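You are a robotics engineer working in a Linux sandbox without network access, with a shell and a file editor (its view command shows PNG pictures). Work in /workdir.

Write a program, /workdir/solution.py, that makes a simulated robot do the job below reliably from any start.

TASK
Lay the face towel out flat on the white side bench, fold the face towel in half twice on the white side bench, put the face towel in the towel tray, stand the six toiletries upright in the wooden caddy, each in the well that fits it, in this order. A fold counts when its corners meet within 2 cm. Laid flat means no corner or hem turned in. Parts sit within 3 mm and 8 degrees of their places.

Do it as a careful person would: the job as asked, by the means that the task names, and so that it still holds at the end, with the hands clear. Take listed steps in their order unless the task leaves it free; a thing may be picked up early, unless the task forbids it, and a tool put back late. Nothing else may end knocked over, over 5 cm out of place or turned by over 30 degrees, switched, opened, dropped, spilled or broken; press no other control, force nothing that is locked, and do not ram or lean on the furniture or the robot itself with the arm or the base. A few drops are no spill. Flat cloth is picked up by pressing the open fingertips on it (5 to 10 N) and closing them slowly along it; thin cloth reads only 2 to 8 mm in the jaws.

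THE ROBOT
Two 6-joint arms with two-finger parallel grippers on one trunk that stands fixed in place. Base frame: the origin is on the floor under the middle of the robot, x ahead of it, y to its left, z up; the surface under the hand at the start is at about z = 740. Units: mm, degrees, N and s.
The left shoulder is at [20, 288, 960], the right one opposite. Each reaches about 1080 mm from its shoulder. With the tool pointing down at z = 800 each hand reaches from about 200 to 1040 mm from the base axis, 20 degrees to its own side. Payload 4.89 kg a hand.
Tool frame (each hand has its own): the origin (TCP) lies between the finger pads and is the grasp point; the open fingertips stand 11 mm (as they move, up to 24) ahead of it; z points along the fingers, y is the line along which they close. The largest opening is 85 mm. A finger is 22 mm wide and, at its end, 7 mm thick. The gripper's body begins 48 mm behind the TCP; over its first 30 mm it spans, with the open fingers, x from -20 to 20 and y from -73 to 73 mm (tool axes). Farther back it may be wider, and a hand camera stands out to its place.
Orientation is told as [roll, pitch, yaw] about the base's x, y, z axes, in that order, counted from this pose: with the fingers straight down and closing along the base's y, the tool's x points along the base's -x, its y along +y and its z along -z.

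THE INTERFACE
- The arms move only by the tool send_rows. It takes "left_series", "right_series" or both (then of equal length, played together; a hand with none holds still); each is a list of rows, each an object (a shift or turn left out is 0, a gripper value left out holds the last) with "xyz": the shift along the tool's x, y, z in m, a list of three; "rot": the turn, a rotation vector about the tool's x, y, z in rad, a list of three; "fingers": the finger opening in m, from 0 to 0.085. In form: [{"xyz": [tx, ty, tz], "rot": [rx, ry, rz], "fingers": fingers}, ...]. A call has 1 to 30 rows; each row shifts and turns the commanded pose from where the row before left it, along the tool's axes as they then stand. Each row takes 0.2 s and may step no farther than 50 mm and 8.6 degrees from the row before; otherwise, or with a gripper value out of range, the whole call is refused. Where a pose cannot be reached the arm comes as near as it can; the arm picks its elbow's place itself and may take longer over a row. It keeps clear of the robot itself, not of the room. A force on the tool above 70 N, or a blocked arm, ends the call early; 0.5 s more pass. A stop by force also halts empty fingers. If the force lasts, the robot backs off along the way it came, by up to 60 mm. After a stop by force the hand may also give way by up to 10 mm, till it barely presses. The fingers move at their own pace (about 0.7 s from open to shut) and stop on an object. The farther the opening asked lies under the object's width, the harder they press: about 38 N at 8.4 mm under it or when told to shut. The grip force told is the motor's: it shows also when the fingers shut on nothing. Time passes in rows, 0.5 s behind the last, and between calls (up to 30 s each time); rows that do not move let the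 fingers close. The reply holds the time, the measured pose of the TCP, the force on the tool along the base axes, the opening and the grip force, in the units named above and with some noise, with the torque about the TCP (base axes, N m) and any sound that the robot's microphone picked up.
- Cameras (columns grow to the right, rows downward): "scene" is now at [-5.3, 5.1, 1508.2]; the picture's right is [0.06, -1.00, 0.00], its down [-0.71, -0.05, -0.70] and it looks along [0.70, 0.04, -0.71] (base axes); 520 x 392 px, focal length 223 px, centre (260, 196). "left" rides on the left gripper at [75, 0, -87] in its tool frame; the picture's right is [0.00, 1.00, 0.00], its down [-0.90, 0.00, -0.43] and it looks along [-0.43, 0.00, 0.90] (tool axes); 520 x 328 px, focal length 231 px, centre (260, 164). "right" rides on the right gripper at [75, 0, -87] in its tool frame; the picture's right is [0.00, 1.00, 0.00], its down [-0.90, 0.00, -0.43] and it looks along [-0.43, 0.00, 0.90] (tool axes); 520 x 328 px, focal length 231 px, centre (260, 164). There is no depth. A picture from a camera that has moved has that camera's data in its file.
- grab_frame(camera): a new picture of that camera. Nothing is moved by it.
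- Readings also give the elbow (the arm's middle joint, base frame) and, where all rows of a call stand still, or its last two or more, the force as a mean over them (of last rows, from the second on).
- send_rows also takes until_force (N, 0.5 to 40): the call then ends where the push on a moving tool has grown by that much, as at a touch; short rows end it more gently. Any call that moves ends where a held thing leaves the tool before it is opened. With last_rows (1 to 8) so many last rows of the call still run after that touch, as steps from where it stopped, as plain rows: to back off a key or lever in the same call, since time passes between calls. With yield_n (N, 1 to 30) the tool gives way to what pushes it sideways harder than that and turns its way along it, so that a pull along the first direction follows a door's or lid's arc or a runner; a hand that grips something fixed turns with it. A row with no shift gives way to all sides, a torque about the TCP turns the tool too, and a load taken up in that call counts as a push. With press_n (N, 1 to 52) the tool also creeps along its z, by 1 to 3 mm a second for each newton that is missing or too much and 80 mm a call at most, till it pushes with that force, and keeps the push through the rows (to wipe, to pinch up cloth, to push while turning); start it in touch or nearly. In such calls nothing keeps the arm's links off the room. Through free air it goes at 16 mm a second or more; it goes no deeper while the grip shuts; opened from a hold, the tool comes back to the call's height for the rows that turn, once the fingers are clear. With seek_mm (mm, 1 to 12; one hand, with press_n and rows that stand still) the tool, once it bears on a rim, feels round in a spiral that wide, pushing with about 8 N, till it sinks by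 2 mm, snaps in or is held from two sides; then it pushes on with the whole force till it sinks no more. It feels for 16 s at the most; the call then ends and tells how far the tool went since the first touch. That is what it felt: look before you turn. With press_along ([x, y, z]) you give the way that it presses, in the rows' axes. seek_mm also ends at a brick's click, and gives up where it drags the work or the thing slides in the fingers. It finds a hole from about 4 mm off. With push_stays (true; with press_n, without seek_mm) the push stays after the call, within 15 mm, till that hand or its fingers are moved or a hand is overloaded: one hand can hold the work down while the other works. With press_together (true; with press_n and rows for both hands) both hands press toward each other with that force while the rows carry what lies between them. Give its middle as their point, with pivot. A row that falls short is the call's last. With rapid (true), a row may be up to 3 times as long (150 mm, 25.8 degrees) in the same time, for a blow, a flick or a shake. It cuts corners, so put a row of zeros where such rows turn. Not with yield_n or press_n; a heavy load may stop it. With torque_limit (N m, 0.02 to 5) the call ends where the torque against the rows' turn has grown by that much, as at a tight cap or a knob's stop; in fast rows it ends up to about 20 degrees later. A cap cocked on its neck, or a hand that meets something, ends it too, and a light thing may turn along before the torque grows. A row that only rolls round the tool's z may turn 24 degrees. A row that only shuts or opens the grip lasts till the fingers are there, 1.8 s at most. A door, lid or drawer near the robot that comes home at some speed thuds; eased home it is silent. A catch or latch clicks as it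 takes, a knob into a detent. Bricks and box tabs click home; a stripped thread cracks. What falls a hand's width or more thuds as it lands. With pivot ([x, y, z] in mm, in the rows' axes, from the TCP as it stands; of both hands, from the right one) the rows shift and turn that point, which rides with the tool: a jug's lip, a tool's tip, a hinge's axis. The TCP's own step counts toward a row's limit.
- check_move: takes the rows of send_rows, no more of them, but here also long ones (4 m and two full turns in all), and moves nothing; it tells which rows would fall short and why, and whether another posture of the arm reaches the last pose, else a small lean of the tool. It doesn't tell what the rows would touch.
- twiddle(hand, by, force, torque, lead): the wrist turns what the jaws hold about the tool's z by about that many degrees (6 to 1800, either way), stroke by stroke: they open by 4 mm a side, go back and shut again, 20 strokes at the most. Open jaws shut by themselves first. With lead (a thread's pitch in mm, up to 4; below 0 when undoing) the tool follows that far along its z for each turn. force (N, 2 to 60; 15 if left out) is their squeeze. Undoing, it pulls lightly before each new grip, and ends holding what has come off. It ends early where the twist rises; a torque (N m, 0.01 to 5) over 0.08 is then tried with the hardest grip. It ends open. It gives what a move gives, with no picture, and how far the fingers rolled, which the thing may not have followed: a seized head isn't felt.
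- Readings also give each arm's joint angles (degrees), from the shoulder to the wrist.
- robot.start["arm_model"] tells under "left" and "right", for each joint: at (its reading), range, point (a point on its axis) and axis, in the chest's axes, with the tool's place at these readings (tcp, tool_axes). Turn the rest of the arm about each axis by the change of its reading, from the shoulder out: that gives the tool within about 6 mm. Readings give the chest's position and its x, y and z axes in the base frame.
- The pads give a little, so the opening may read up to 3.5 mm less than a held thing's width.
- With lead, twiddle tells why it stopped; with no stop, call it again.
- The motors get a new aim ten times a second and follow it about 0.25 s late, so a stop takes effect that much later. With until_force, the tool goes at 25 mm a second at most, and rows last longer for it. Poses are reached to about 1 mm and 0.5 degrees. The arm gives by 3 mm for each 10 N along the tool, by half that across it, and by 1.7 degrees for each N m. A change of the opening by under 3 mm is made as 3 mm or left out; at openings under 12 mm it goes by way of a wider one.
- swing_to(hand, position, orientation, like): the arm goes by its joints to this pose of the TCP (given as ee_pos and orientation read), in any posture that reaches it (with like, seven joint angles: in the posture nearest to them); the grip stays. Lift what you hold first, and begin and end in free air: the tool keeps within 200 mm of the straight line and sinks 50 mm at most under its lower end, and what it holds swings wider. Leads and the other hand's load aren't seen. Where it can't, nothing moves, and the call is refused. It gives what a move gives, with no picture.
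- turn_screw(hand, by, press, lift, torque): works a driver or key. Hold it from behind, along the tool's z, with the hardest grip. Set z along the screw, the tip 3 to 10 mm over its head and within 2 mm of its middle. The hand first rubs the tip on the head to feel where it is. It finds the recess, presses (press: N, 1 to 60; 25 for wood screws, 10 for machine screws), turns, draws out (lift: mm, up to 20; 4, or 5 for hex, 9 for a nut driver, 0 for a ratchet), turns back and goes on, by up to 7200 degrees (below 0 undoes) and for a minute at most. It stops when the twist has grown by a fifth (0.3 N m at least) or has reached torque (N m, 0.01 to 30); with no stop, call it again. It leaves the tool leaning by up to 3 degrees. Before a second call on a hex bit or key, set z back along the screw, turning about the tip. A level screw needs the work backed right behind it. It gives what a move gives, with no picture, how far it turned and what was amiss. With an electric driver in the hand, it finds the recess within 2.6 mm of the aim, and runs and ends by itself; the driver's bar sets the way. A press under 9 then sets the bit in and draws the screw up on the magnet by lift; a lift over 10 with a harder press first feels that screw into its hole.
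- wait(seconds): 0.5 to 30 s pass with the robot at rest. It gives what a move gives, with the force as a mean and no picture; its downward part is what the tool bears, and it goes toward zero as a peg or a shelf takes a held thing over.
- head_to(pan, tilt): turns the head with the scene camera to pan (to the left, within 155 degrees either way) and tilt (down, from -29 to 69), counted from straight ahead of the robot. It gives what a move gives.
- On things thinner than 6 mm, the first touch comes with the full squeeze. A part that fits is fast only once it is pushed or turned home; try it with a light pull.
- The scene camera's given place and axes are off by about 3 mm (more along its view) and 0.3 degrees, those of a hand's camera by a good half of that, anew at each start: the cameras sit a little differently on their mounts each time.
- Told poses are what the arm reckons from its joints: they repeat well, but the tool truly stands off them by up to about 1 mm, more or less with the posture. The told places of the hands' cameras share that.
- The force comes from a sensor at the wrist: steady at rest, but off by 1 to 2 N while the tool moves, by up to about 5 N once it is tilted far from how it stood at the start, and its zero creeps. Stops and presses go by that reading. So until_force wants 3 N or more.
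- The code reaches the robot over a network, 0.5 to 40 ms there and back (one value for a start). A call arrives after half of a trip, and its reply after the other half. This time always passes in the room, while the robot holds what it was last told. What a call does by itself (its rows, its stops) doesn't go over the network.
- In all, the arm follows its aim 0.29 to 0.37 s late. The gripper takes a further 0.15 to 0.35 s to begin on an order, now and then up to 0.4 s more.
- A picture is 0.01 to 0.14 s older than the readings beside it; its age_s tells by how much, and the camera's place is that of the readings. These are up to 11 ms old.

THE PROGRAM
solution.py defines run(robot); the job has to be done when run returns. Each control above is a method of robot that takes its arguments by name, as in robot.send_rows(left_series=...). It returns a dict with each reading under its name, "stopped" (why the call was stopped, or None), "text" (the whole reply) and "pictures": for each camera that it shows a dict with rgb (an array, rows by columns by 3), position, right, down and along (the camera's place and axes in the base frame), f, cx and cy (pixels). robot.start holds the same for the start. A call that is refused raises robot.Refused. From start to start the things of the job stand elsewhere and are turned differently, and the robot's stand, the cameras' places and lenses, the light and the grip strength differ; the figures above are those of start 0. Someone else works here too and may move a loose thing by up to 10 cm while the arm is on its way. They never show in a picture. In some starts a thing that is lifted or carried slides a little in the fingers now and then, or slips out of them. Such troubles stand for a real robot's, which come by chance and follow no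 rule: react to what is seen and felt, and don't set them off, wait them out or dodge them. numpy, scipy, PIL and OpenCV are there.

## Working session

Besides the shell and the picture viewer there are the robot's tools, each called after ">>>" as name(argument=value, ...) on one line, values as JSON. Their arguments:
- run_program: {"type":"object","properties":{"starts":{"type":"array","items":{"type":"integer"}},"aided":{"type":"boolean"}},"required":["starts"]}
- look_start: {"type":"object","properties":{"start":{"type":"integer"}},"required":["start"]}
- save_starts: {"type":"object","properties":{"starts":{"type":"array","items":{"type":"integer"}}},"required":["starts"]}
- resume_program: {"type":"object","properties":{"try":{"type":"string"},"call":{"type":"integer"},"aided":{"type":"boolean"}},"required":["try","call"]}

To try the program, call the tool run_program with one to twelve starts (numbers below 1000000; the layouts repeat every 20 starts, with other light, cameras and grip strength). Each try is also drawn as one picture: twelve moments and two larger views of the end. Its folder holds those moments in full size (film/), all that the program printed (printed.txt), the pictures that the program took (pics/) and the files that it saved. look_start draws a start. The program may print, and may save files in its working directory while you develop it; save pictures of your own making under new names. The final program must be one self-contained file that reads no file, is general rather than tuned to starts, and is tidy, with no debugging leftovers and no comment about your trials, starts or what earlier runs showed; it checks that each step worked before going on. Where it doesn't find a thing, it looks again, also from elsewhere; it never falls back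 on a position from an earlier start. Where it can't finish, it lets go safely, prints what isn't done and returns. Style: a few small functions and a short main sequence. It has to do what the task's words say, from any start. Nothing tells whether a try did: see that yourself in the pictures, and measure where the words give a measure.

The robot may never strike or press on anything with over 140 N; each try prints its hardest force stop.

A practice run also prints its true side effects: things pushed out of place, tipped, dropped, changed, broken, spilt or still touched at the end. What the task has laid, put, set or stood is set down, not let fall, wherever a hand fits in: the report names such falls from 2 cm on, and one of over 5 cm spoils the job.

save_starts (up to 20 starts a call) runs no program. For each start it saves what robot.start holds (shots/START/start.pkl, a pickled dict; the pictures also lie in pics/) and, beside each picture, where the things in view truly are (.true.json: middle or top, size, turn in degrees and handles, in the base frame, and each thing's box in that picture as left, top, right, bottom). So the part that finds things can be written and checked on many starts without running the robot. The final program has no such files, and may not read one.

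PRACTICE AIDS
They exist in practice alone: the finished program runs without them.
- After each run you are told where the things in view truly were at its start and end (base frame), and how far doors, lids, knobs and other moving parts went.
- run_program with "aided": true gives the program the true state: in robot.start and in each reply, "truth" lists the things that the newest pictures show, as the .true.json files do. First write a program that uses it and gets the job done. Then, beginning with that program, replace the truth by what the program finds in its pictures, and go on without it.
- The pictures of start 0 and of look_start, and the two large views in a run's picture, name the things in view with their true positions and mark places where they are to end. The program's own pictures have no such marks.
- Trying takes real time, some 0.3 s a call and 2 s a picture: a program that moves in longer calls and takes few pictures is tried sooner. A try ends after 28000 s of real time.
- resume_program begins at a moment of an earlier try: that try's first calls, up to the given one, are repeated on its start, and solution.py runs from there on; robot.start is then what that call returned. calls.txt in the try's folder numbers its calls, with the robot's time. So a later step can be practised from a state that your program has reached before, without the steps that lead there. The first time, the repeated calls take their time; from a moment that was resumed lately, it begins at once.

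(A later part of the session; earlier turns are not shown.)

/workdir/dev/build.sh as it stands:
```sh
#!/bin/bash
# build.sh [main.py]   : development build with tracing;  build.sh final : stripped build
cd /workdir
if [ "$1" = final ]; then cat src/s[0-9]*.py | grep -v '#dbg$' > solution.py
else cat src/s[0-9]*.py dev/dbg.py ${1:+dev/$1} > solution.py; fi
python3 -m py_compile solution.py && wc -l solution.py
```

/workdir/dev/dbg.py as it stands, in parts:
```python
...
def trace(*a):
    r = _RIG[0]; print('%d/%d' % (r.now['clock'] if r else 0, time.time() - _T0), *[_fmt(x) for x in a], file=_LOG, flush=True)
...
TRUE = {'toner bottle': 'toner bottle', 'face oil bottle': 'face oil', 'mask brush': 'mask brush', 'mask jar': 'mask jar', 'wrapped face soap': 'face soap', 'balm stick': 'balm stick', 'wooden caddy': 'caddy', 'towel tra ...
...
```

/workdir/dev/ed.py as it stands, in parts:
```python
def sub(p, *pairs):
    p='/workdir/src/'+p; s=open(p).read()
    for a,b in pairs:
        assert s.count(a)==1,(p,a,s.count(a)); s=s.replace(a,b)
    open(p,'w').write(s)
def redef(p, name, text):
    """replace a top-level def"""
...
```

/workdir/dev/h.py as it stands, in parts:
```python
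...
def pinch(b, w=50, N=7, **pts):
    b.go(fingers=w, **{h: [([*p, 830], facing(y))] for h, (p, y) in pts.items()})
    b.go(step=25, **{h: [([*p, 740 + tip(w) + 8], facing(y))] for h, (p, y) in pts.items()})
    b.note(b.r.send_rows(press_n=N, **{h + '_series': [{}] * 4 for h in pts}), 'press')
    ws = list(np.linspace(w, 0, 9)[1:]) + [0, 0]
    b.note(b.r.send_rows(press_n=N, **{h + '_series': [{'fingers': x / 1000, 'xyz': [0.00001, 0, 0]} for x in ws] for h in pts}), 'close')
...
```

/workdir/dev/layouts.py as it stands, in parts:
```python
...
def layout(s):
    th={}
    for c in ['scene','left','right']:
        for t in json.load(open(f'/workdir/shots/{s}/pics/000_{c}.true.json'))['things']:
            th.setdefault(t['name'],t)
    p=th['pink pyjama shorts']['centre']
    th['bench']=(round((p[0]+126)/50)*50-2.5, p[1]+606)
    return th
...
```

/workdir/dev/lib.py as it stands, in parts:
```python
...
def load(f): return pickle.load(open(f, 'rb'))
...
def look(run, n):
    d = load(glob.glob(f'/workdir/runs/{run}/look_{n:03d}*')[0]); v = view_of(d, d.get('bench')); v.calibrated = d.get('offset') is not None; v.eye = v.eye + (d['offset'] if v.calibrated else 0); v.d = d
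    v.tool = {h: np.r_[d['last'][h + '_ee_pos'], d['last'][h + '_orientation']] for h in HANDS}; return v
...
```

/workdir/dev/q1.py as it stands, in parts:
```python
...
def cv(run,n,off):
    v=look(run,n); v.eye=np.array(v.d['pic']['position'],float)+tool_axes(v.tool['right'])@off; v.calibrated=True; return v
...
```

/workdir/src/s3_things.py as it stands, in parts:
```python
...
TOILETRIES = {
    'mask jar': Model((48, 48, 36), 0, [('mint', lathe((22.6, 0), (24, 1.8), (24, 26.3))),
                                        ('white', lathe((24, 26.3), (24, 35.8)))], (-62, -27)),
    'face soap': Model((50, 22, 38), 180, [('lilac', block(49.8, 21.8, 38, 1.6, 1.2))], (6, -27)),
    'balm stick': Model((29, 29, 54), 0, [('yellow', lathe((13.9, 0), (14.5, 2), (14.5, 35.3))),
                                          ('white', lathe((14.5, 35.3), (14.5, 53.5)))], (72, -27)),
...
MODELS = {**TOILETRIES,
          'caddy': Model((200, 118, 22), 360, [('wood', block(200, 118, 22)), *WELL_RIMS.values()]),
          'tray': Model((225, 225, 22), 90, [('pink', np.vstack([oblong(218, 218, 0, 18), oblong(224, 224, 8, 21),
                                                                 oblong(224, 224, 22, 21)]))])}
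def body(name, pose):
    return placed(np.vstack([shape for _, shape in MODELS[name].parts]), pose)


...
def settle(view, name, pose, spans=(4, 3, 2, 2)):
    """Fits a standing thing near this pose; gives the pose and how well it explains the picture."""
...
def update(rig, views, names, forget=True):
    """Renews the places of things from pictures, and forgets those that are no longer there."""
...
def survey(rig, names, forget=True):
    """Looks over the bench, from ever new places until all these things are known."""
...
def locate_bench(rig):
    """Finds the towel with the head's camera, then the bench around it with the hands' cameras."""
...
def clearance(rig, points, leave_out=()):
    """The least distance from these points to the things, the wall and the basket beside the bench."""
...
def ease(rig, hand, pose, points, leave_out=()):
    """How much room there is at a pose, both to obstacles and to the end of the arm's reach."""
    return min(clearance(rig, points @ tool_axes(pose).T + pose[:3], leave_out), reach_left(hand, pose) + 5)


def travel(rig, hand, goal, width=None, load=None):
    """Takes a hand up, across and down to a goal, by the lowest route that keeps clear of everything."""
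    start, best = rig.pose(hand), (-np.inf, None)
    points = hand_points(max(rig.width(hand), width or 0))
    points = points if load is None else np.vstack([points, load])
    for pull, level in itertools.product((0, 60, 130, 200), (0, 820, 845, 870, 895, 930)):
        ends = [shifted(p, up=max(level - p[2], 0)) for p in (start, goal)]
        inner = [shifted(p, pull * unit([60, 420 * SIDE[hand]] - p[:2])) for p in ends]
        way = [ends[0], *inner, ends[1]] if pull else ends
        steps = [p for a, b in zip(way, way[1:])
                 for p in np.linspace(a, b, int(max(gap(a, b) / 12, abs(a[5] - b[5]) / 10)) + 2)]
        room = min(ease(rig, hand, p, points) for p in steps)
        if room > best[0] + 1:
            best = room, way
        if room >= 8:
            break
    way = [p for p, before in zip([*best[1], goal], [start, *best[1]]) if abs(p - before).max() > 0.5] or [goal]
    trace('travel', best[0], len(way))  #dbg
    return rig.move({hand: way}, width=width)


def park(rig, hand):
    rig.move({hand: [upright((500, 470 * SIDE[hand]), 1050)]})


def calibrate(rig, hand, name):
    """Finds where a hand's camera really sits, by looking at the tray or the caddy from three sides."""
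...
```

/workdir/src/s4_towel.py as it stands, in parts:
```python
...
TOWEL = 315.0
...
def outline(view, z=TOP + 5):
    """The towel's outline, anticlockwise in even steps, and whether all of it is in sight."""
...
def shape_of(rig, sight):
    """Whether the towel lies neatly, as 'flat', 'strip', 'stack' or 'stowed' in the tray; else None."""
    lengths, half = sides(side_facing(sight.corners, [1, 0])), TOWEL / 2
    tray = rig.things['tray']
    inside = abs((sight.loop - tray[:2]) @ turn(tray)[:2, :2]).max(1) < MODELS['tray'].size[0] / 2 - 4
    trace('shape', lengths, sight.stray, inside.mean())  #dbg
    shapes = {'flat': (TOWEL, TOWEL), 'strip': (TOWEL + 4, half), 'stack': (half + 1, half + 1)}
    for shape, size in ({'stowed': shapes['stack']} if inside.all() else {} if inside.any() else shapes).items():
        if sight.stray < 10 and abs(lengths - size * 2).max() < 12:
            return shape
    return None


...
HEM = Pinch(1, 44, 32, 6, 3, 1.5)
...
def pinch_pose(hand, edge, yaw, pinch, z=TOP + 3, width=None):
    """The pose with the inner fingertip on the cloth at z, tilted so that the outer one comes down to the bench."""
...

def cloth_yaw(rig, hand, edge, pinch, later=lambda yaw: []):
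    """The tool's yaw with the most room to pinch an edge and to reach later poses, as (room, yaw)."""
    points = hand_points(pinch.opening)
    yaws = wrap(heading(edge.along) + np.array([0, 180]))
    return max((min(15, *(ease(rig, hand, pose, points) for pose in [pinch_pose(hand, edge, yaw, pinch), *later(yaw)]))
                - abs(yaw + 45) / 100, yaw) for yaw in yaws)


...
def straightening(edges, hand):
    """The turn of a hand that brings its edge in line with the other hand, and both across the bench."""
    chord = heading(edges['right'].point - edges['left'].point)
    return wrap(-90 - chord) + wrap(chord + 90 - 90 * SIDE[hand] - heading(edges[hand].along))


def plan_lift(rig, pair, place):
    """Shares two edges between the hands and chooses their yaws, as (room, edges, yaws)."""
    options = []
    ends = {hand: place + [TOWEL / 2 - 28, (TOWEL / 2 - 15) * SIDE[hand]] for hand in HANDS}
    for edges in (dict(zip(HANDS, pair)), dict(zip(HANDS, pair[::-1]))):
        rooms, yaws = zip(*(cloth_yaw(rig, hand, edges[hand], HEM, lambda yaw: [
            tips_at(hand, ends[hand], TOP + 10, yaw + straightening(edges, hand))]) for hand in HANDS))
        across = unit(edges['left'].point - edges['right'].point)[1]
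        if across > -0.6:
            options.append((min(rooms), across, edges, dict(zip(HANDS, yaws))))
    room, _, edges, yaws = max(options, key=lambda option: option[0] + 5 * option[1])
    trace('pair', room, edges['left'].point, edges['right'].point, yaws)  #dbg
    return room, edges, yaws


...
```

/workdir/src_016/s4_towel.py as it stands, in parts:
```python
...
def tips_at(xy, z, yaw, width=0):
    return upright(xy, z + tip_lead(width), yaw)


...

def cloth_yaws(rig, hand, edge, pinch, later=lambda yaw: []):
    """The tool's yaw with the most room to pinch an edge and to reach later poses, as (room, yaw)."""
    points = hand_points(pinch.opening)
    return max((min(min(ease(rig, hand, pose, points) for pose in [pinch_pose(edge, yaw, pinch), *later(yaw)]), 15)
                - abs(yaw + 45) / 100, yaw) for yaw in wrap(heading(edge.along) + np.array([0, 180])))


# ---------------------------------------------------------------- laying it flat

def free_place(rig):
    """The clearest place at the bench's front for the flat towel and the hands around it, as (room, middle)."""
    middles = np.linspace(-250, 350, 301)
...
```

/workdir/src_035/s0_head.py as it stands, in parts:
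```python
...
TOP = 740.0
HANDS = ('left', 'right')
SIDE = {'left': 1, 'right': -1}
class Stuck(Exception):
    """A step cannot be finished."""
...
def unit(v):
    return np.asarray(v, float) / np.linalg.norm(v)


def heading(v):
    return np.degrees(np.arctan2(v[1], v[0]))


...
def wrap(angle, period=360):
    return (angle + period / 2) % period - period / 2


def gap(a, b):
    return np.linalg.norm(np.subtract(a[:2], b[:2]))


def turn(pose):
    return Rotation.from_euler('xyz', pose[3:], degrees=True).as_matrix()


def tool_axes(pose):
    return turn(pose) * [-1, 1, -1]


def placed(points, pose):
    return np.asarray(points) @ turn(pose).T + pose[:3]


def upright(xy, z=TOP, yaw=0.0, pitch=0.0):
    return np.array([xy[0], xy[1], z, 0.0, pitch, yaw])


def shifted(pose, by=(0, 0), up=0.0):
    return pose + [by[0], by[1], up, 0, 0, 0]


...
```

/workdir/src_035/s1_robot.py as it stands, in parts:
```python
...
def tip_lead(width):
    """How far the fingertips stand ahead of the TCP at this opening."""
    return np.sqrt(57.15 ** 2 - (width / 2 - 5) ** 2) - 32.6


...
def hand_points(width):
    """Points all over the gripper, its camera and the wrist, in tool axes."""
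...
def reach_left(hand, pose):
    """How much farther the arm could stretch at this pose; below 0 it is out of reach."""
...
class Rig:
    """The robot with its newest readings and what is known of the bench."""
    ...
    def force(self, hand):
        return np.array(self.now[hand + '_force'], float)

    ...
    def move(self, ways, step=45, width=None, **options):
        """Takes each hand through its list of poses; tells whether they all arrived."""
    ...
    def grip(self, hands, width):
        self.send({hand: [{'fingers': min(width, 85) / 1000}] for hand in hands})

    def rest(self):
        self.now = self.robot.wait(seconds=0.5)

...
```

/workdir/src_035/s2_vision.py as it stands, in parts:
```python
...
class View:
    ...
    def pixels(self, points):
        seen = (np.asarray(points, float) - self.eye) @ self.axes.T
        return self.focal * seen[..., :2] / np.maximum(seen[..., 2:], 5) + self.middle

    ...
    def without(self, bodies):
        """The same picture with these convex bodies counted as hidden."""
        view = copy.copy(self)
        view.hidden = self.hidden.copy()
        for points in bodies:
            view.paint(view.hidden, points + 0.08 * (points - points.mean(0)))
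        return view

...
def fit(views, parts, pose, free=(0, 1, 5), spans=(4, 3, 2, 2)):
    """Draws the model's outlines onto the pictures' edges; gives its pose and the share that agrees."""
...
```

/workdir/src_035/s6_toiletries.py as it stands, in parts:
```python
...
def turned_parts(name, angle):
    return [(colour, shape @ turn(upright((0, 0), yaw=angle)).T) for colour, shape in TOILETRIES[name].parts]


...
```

```bash
cd /workdir/dev; cat > q5.py <<'EOF'
from q1 import *
D=load('/workdir/v/held.pkl')
np.set_printoptions(precision=2)
for run,off,nm,width,n1,n2,held in D:
    if run[-2:] not in('48','49'): continue
    parts=turned_parts(nm,90*(abs(width-TOILETRIES[nm].size[1])>5)); out=[]
    for n in (n1,n2):
        v=cv(run,n,off); t=v.tool['right']; A=tool_axes(t); q=t[:3]+A@held
        p,a0=fit([v],parts,upright(q,q[2],t[5]),(0,1))
        out+=[(np.array(v.d['pic']['position'])-t[:3])@A, np.degrees(v.axes[0]@A)[[0,2]], v.pixels(p[:3])]
    print(run[-2:],nm[:6],*out)
EOF
python3 q5.py
```

```text
48 mask j [ 75.26   0.43 -86.91] [ 0.01 -0.04] [260.12 179.34] [ 75.35   0.48 -86.97] [ 0.04 -0.06] [260.1  179.13]
48 balm s [ 75.51   0.03 -87.16] [-0.   -0.03] [259.69 165.92] [ 75.4    0.67 -87.19] [-0.05 -0.06] [259.32 166.57]
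48 face o [ 75.53  -0.11 -87.43] [ 0.02 -0.05] [260.27 178.01] [ 74.97   0.58 -86.89] [ 0.04 -0.03] [260.26 178.13]
48 mask b [ 75.41   0.19 -87.09] [-0.04 -0.11] [260.3  173.15] [ 75.48   0.45 -86.84] [-0.06 -0.11] [260.06 173.01]
48 toner  [ 75.88   0.41 -86.91] [-0.02 -0.11] [260.16 163.12] [ 75.51   0.58 -87.01] [-0.01 -0.05] [259.99 163.15]
48 face s [ 75.63   0.39 -86.93] [ 0.03 -0.07] [260.27 179.94] [ 75.67  -0.08 -86.83] [-0.05 -0.04] [259.8  179.95]
49 mask j [ 75.65  -0.58 -87.06] [ 0.03 -0.  ] [256.45 169.72] [ 75.23  -0.63 -87.04] [ 0.04 -0.11] [256.45 169.83]
49 face s [ 75.47  -0.39 -86.73] [-0.03  0.01] [256.61 169.38] [ 74.84  -0.44 -86.87] [0.06 0.04] [256.24 169.5 ]
49 balm s [ 75.3   -0.68 -86.94] [ 0.07 -0.07] [256.62 181.53] [ 75.    -0.65 -86.74] [ 0.04 -0.  ] [257.04 181.51]
49 face o [ 74.58  -0.84 -87.19] [0.   0.01] [256.52 180.42] [ 75.61   0.06 -86.63] [-0.   -0.04] [256.22 180.68]
49 mask b [ 75.56  -0.61 -86.82] [ 0.08 -0.03] [256.84 173.96] [ 75.57  -0.82 -86.92] [ 0.03 -0.08] [257.   173.88]
49 toner  [ 75.7   -0.75 -87.  ] [ 0.06 -0.07] [256.58 175.64] [ 74.86  -0.16 -86.97] [0.01 0.11] [256.89 175.7 ]
```

```bash
cd /workdir; cat > src/s6_toiletries.py <<'EOF'
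# ---------------------------------------------------------------- the toiletries

WELL_FLOOR = 9.0
# The room left under a carried thing, in case it slides down in the fingers.
SLIDE = 30.0

# A thing in the jaws: its parts as seen along the tool's yaw, its base in the camera's frame,
# how well that fits the picture, and its body in tool axes with the room under it.
Held = namedtuple('Held', 'name width parts base agreed load')


def seat(rig, name):
    """The pose of a toiletry standing in its well."""
    caddy = rig.things['caddy']
    return upright(placed([*TOILETRIES[name].well, 0], caddy), TOP + WELL_FLOOR, caddy[5])


def grasp_pose(name, stand, width, pitch, yaw):
    """The tool's pose that holds a standing thing with the fingertips just above the depth of a well."""
    lean = np.radians(pitch)
    height = (28 if name == 'toner bottle' else 19) + 9 * np.cos(lean) + 11 * abs(np.sin(lean))
    pose = upright(stand, stand[2] + height, yaw, pitch)
    pose[:3] -= tool_axes(pose)[:, 2] * (tip_lead(width) - 9)
    return pose


def best_grasp(rig, name, stand, width, pitch, spare):
    """The yaw with the most room to hold a thing standing here with the jaws this much wider, as (room, pose)."""
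    model = TOILETRIES[name]
    if model.symmetry:
        yaws = wrap(stand[5] + 90 * (width != model.size[1]) + np.arange(0, 360, model.symmetry))
    else:
        yaws = np.arange(-150, 151, 15)
    points = hand_points(width + spare)
    poses = [grasp_pose(name, stand, width, pitch, yaw) for yaw in yaws]
    rooms = [min(ease(rig, 'right', p, points, [name]), reach_left('right', shifted(p, up=80)) + 5, 9)
             - abs(p[5]) / 100 for p in poses]
    return max(rooms), poses[int(np.argmax(rooms))]


def plan(rig, name):
    """The way to take a toiletry that also leaves room to put it in its well, as (room, width, pick pose)."""
    options = []
    for width, pitch in itertools.product(set(TOILETRIES[name].size[:2]), (0, -8, 8, -16, 16, -24, 24, -32, 32)):
        room, pick = best_grasp(rig, name, rig.things[name], width, pitch, 14)
        room = min(room, best_grasp(rig, name, seat(rig, name), width, pitch, 8)[0])
        options.append((room - abs(pitch) / 8 - (width > TOILETRIES[name].size[1]), width, pick))
    return max(options, key=lambda option: option[0])


def best_order(rig, loose):
    """The order of the loose toiletries that leaves the hand the most room at its tightest step."""
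    @functools.lru_cache(None)
    def search(left):
        scene = copy.copy(rig)
        scene.things = {**rig.things, **{name: seat(rig, name) for name in loose if name not in left}}
        best = (-np.inf, ()) if left else (4, ())
        for name in left:
            room = plan(scene, name)[0] if best[0] < 4 else -np.inf
            if room > best[0]:
                later, order = search(tuple(other for other in left if other != name))
                best = max(best, (min(room, later), (name, *order)))
        return best
    trace('order', search(tuple(loose)), search.cache_info().currsize)  #dbg
    return search(tuple(loose))[1]


def look_round(rig, seated, held=None):
    """Renews the caddy and the loose toiletries from where the right hand is."""
    rig.rest()
    view, tool = rig.look('right'), rig.pose('right')
    hidden = [held.load @ tool_axes(tool).T + tool[:3]] if held else []
    update(rig, [view.without(hidden)], [name for name in TOILETRIES if name not in [*seated, held and held.name]])
    hidden += [body(name, rig.things[name]) for name in TOILETRIES if name in rig.things]
    update(rig, [view.without(hidden)], ['caddy'])
    if 'caddy' in rig.things:
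        rig.things.update({name: seat(rig, name) for name in seated})
    return view


def take_hold(rig, name, width):
    """Shuts the jaws on a standing thing and sees just how it stands in them; None if they missed it."""
    rig.grip(['right'], 0)
    trace('gripped', name, rig.width('right'))  #dbg
    if abs(rig.width('right') - width + 0.5) > 3:
        return None
    rig.rest()
    view, tool, stand = rig.look('right'), rig.pose('right'), rig.things.pop(name)
    twist = turn(upright((0, 0), yaw=90 * (width != TOILETRIES[name].size[1])))
    parts = [(colour, shape @ twist.T) for colour, shape in TOILETRIES[name].parts]
    pose, agreed = fit([view], parts, upright(stand, stand[2], tool[5]), (0, 1))
    load = np.vstack([placed(shape, shifted(pose, up=-up)) for _, shape in parts for up in (0, SLIDE)])
    trace('held', name, (pose[:3] - tool[:3]) @ tool_axes(tool), agreed, pose[:2] - stand[:2])  #dbg
    return Held(name, rig.width('right'), parts, view.axes @ (pose[:3] - view.eye), agreed,
                (load - tool[:3]) @ tool_axes(tool))


def pick_up(rig, name, seated):
    """Looks at a toiletry from close above and grips it."""
    room, width, pick = plan(rig, name)
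    stand, symmetry = rig.things[name], TOILETRIES[name].symmetry
    trace('plan', name, room, width, pick)  #dbg
    arrived = travel(rig, 'right', shifted(pick, up=75), width + 14)
    look_round(rig, seated)
    if not arrived or name not in rig.things or 'caddy' not in rig.things or gap(rig.things[name], stand) > 10:
        return None
    twist = wrap(rig.things[name][5] - stand[5], symmetry) if symmetry else 0
    pick = grasp_pose(name, rig.things[name], width, pick[4], pick[5] + twist)
    if ease(rig, 'right', pick, hand_points(width + 14), [name]) < min(room - 3, 3):
        return None
    held = rig.move({'right': [shifted(pick, up=75), pick]}, step=5, until_force=6) and take_hold(rig, name, width)
    if not held:
        release(rig, width + 14)
    return held


def release(rig, opening):
    rig.grip(['right'], opening)
    rig.move({'right': [shifted(rig.pose('right'), up=75)]}, step=25)


def carry(rig, held, goal):
    """Takes the held thing over a goal and lowers it there by feel; tells whether it got all the way."""
    return (travel(rig, 'right', shifted(goal, up=SLIDE + 5), load=held.load)
            and rig.move({'right': [goal]}, step=5, until_force=5))


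def base_of(rig, held, view):
    """The pose of the held thing, or None if it no longer sits in the jaws as it did."""
    base = view.eye + held.base @ view.axes
    pose = upright(base, base[2], rig.pose('right')[5])
    seen, agreed = fit([view], held.parts, pose, (1, 2) if abs(wrap(pose[5], 180)) < 45 else (0, 2))
    trace('hover', held.name, rig.width('right') - held.width, seen[:3] - base, agreed, held.agreed, fit([view], held.parts, pose, (2,))[0][2] - base[2], fit([view], held.parts, pose, (2,))[1])  #dbg
    seen, agreed = fit([view], held.parts, pose, (2,))
    steady = abs(rig.width('right') - held.width) < 1.5 and abs(seen[2] - base[2]) < 3 and agreed > 0.6 * held.agreed
    return pose if steady else None


def lower_into_well(rig, goal):
    """Lowers the held thing by feel, at the goal and just beside it; tells whether it reached the well's floor."""
    for aside in ((0, 0), (1, 0), (-1, 0), (0, 1), (0, -1)):
        aim = shifted(goal, 1.3 * turn(goal)[:2, :2] @ aside)
        for _ in range(2):
            rig.move({'right': [shifted(aim, up=17)]}, step=5, until_force=5)
            if gap(rig.pose('right'), aim) < 0.35:
                break
        rig.move({'right': [shifted(aim, up=-1.5)]}, step=2.5, until_force=4)
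        trace('lowered', aside, rig.pose('right')[:3] - aim[:3], rig.force('right'))  #dbg
        if rig.pose('right')[2] < goal[2] + 5:
            return True
    rig.move({'right': [shifted(goal, up=27)]}, step=10)
    return False


def put_in_well(rig, held, seated):
    """Carries the held thing to its well, lines it up by sight and lowers it; tells whether it is seated."""
    name, symmetry = held.name, TOILETRIES[held.name].symmetry
    width = min(TOILETRIES[name].size[:2], key=lambda size: abs(size - held.width))
    for _ in range(3):
        goal = shifted(best_grasp(rig, name, seat(rig, name), width, rig.pose('right')[4], 8)[1], up=27)
        if gap(goal, rig.pose('right')) > 5:
            carry(rig, held, goal)
        base = base_of(rig, held, look_round(rig, seated, held))
        if base is None or 'caddy' not in rig.things:
            return False
        well = seat(rig, name)
        goal = rig.pose('right') + np.r_[well[:3] - base[:3], 0, 0, wrap(well[5] - base[5], 90) if symmetry else 0]
        if gap(well, base) < 6 and lower_into_well(rig, goal):
            return base_of(rig, held, rig.look('right')) is not None
    return False


def free_spot(rig):
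    """A place on the bench with room all round for the right hand."""
    spots = [placed([x, y, 0], rig.bench) for x in range(-140, 61, 50) for y in range(-150, 101, 50)]
    return max(spots, key=lambda spot: min(clearance(rig, spot[None]), reach_left('right', upright(spot, 800)), 130)
               - spot[1] / 100)


def set_aside(rig, held):
    """Stands the held thing on a free place of the bench, to take it afresh."""
    tool, spot = rig.pose('right'), free_spot(rig)
    goal = grasp_pose(held.name, spot, held.width, tool[4], tool[5])
    if rig.width('right') > 3:
        carry(rig, held, shifted(goal, up=SLIDE))
        rig.move({'right': [shifted(goal, up=-3)]}, step=3, until_force=4)
    trace('aside', rig.pose('right')[:3] - goal[:3], rig.width('right'))  #dbg


def fill_caddy(rig):
    """Stands the toiletries in their wells, looking for them again whenever one is not where it was."""
    seated = []
    for _ in range(24):
        loose = [name for name in TOILETRIES if name not in seated]
        if not loose:
            return
        if not all(name in rig.things for name in ['caddy', *loose]):
            survey(rig, ['caddy', *loose])
        park(rig, 'left')
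        if 'caddy' not in rig.things or not any(name in rig.things for name in loose):
            break
        if 'right' not in rig.lens_offset:
            calibrate(rig, 'right', 'caddy')
        name = best_order(rig, [name for name in loose if name in rig.things])[0]
        held = pick_up(rig, name, seated)
        if held:
            if put_in_well(rig, held, seated):
                seated.append(name)
                rig.things[name] = seat(rig, name)
            else:
                set_aside(rig, held)
            release(rig, held.width + 8)
            rig.rest(); v = rig.look('right'); trace('after', name, name in seated and settle(v, name, seat(rig, name))[1], name in seated and settle(v, name, seat(rig, name))[0] - seat(rig, name), item_truth(rig, name))  #dbg
    raise Stuck('not in the caddy: ' + ', '.join(name for name in TOILETRIES if name not in seated))


EOF
cat >> dev/dbg.py <<'EOF'

def item_truth(rig, name):
    t = getattr(rig, 'truth', None) or []
    t = t.get('things', t) if isinstance(t, dict) else t
    return next((str([x['centre'], x['yaw']]).replace('.0', '').replace(' ', '') for x in t if TRUE.get(x['name']) == name and 'centre' in x), None)
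EOF
cat > dev/m_toil.py <<'EOF'
def CYCLE(*a): return False
def run(robot):
    rig = Rig(robot)
    locate_bench(rig)
    survey(rig, list(MODELS))
    loop = outline(rig.look('left'))[0]
    try:
        fill_caddy(rig)
    except Stuck as e:
        print(e)
EOF
cd dev; python3 - <<'EOF'
from ed import *
sub('s3_things.py',
("itertools.product((0, 60, 130, 200), (0, 820, 845, 870, 895, 930))","itertools.product((0, 60, 130, 200), (860, 885, 910, 935, 0))"),
("return rig.move({hand: way}, width=width)","return rig.move({hand: way}, 45 if load is None else 25, width)"),
("""def park(rig, hand):
    rig.move({hand: [upright((500, 470 * SIDE[hand]), 1050)]})""","""def park(rig, hand):
    pose = upright((500, 470 * SIDE[hand]), 1050)
    if gap(rig.pose(hand), pose) > 10:
        rig.move({hand: [pose]})"""))
sub('s4_towel.py',
("""    shapes = {'flat': (TOWEL, TOWEL), 'strip': (TOWEL + 4, half), 'stack': (half + 1, half + 1)}
    for shape, size in ({'stowed': shapes['stack']} if inside.all() else {} if inside.any() else shapes).items():
        if sight.stray < 10 and abs(lengths - size * 2).max() < 12:
            return shape
    return None""","""    shapes = {'stowed': (half, half + 3)} if inside.any() else {
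        'flat': (TOWEL, TOWEL), 'strip': (TOWEL + 6, half), 'stack': (half + 5, half + 4)}
    neat = sight.stray < 10 and inside.all() == inside.any()
    return next((shape for shape, size in shapes.items() if neat and abs(lengths - size * 2).max() < 12), None)"""))
redef('s4_towel.py','cloth_yaw','''
def cloth_yaws(rig, hand, edge, pinch, later=lambda yaw: []):
    """Both yaws of the tool that can pinch an edge, each with its room there and at later poses, as (room, yaw)."""
    points = hand_points(pinch.opening)
    return [(min(15, *(ease(rig, hand, pose, points) for pose in [pinch_pose(hand, edge, yaw, pinch), *later(yaw)]))
             - abs(yaw + 45) / 100, yaw) for yaw in wrap(heading(edge.along) + np.array([0, 180]))]


def cloth_yaw(rig, hand, edge, pinch):
    return max(cloth_yaws(rig, hand, edge, pinch))[1]
''')
redef('s4_towel.py','plan_lift','''
def between_hands(edges, yaws):
    """The room between the two grippers, cameras and all, while the towel hangs from them."""
    widths = [(hand_points(10) @ tool_axes(upright((0, 0), yaw=yaws[hand] + straightening(edges, hand)))[1]
               * -SIDE[hand]).max() for hand in HANDS]
    return gap(edges['left'].point, edges['right'].point) - 12 - sum(widths)


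def plan_lift(rig, pair, place):
    """Shares two edges between the hands and chooses their yaws, as (room, edges, yaws)."""
    options = []
    ends = {hand: place + [TOWEL / 2 - 28, (TOWEL / 2 - 15) * SIDE[hand]] for hand in HANDS}
    for edges in (dict(zip(HANDS, pair)), dict(zip(HANDS, pair[::-1]))):
        across = unit(edges['left'].point - edges['right'].point)[1]
        for choice in itertools.product(*(cloth_yaws(rig, hand, edges[hand], HEM, lambda yaw: [
                tips_at(hand, ends[hand], TOP + 10, yaw + straightening(edges, hand))]) for hand in HANDS)):
            rooms, yaws = [room for room, _ in choice], {hand: yaw for hand, (_, yaw) in zip(HANDS, choice)}
            room = min(*rooms, between_hands(edges, yaws))
            if across > -0.6:
                options.append((room + 5 * across + sum(rooms) / 100, room, edges, yaws))
    trace('pair', *max(options, key=lambda option: option[0])[1::2])  #dbg
    return max(options, key=lambda option: option[0])[1:]
''')
import re
for f in ('s4_towel.py','s5_fold.py'):
    p='/workdir/src/'+f; s=open(p).read(); s=re.sub(r"(= |: )(cloth_yaw\(rig, [^\n]*?pinch\))\[1\]",r"\1\2",s); open(p,'w').write(s)
EOF
grep -n "cloth_yaw" ../src/*.py; cat > q6.py <<'EOF'
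from lib import *
NM={'face oil bottle':'face oil','wrapped face soap':'face soap','wooden caddy':'caddy','towel tray':'tray'}
def scene(s):
    L=layout(s); rig=Rig.__new__(Rig); rig.bench=upright(L['bench']); rig.things={}
    for n,x in L.items():
        m=NM.get(n,n)
        if m in MODELS: rig.things[m]=upright(x.get('centre') or x['top'],yaw=x['yaw'])
    return rig
if __name__=='__main__':
  for s in range(20):
    rig=scene(s); t=time.time(); loose=[n for n in TOILETRIES if n in rig.things]
    if 'caddy' not in rig.things: continue
    out=[]
    for n in best_order(rig,loose):
        room,w,pick=plan(rig,n); out.append('%s %.0f w%d p%d'%(n.split()[-1][:4] if 'oil' in n or 'soap' in n or 'mask' in n else n[:4],room,w,pick[4])); rig.things[n]=seat(rig,n)
    print(s,'%.0fs'%(time.time()-t),' | '.join(out))
EOF
python3 q6.py
```

```text
../src/s4_towel.py:153:def cloth_yaws(rig, hand, edge, pinch, later=lambda yaw: []):
../src/s4_towel.py:160:def cloth_yaw(rig, hand, edge, pinch):
../src/s4_towel.py:161:    return max(cloth_yaws(rig, hand, edge, pinch))[1]
../src/s4_towel.py:322:        for choice in itertools.product(*(cloth_yaws(rig, hand, edges[hand], HEM, lambda yaw: [
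../src/s4_towel.py:383:    yaw = cloth_yaw(rig, 'left', edge, pinch)
../src/s5_fold.py:33:    yaws = {hand: cloth_yaw(rig, hand, edges[hand], pinch) for hand in HANDS}
../src/s5_fold.py:45:    yaw = cloth_yaw(rig, 'left', edge, pinch)
../src/s5_fold.py:75:    yaw = cloth_yaw(rig, 'left', edge, pinch)
0 1s jar 7 w48 p-16 | soap 7 w22 p8 | balm 9 w29 p0 | oil 9 w28 p0 | brus 8 w22 p-8 | tone 6 w36 p-16
1 1s jar 9 w48 p0 | soap 8 w22 p0 | balm 7 w29 p16 | oil 8 w28 p0 | brus 8 w22 p0 | tone 6 w36 p-24
2 1s jar 9 w48 p0 | soap 9 w22 p0 | balm 9 w29 p0 | oil 8 w28 p0 | brus 8 w22 p-8 | tone 8 w36 p0
3 1s jar 8 w48 p0 | soap 8 w22 p0 | balm 9 w29 p0 | oil 8 w28 p0 | brus 9 w22 p0 | tone 7 w36 p-16
4 2s jar 9 w48 p0 | soap 8 w22 p0 | balm 8 w29 p0 | oil 9 w28 p0 | brus 8 w22 p0 | tone 7 w36 p-16
5 1s jar 9 w48 p0 | soap 7 w22 p-16 | balm 7 w29 p-8 | oil 8 w28 p0 | brus 8 w22 p-8 | tone 8 w36 p-8
6 1s jar 9 w48 p0 | soap 9 w22 p0 | balm 9 w29 p0 | oil 9 w28 p0 | brus 8 w22 p-8 | tone 8 w36 p-8
7 2s jar 9 w48 p0 | soap 9 w22 p0 | balm 9 w29 p0 | oil 7 w28 p-8 | brus 8 w22 p-8 | tone 8 w36 p0
8 3s jar 9 w48 p0 | balm 7 w29 p-16 | brus 8 w22 p-8 | tone 9 w36 p0 | soap 8 w22 p0 | oil 9 w28 p0
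9 2s jar 8 w48 p-8 | soap 7 w22 p-8 | balm 9 w29 p0 | oil 9 w28 p0 | brus 8 w22 p-8 | tone 6 w36 p0
10 2s jar 7 w48 p-16 | soap 8 w22 p-8 | balm 6 w29 p-24 | oil 7 w28 p-8 | brus 7 w22 p-16 | tone 8 w36 p-8
11 2s jar 9 w48 p0 | soap 8 w22 p0 | balm 9 w29 p0 | oil 9 w28 p0 | brus 8 w22 p0 | tone 5 w36 p-8
12 2s jar 9 w48 p0 | soap 8 w22 p0 | balm 8 w29 p0 | oil 9 w28 p0 | brus 8 w22 p0 | tone 7 w36 p8
13 2s jar 9 w48 p0 | soap 8 w22 p0 | balm 9 w29 p0 | oil 9 w28 p0 | brus 7 w22 p-8 | tone 8 w36 p0
14 2s jar 9 w48 p0 | soap 8 w22 p0 | balm 9 w29 p0 | oil 8 w28 p0 | brus 8 w22 p0 | tone 6 w36 p-24
15 2s jar 9 w48 p0 | soap 6 w22 p-16 | balm 9 w29 p0 | oil 8 w28 p0 | brus 8 w22 p0 | tone 7 w36 p-8
16 3s jar 9 w48 p0 | balm 8 w29 p-8 | brus 9 w22 p0 | soap 9 w22 p0 | oil 9 w28 p0 | tone 7 w36 p-16
17 2s jar 7 w48 p-16 | soap 8 w22 p0 | balm 9 w29 p0 | brus 9 w22 p0 | tone 6 w36 p-24 | oil 8 w28 p0
18 2s jar 9 w48 p0 | soap 8 w22 p0 | balm 8 w29 p0 | oil 9 w28 p0 | brus 7 w22 p-8 | tone 7 w36 p0
19 2s jar 9 w48 p0 | soap 8 w22 p0 | balm 9 w29 p0 | oil 9 w28 p0 | brus 7 w22 p-8 | tone 8 w36 p0
```

```bash
cd /workdir; cat > dev/m_toil.py <<'EOF'
def CYCLE(*a): return False
LOOP = [None]
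def free_spot(rig):
    spots = [placed([x, y, 0], rig.bench) for x in range(-190, 161, 25) for y in range(-400, 101, 25)]
    return max(spots, key=lambda spot: min(clearance(rig, spot[None]), reach_left('right', upright(spot, 800)), 130, -cv2.pointPolygonTest(LOOP[0], tuple(spot[:2]), True)))
def run(robot):
    rig = Rig(robot)
    locate_bench(rig)
    survey(rig, list(MODELS))
    LOOP[0] = outline(rig.look('left'))[0].astype(np.float32)
    try:
        fill_caddy(rig)
    except Stuck as e:
        print(e)
EOF
dev/build.sh m_toil.py
```

```text
1422 solution.py
```

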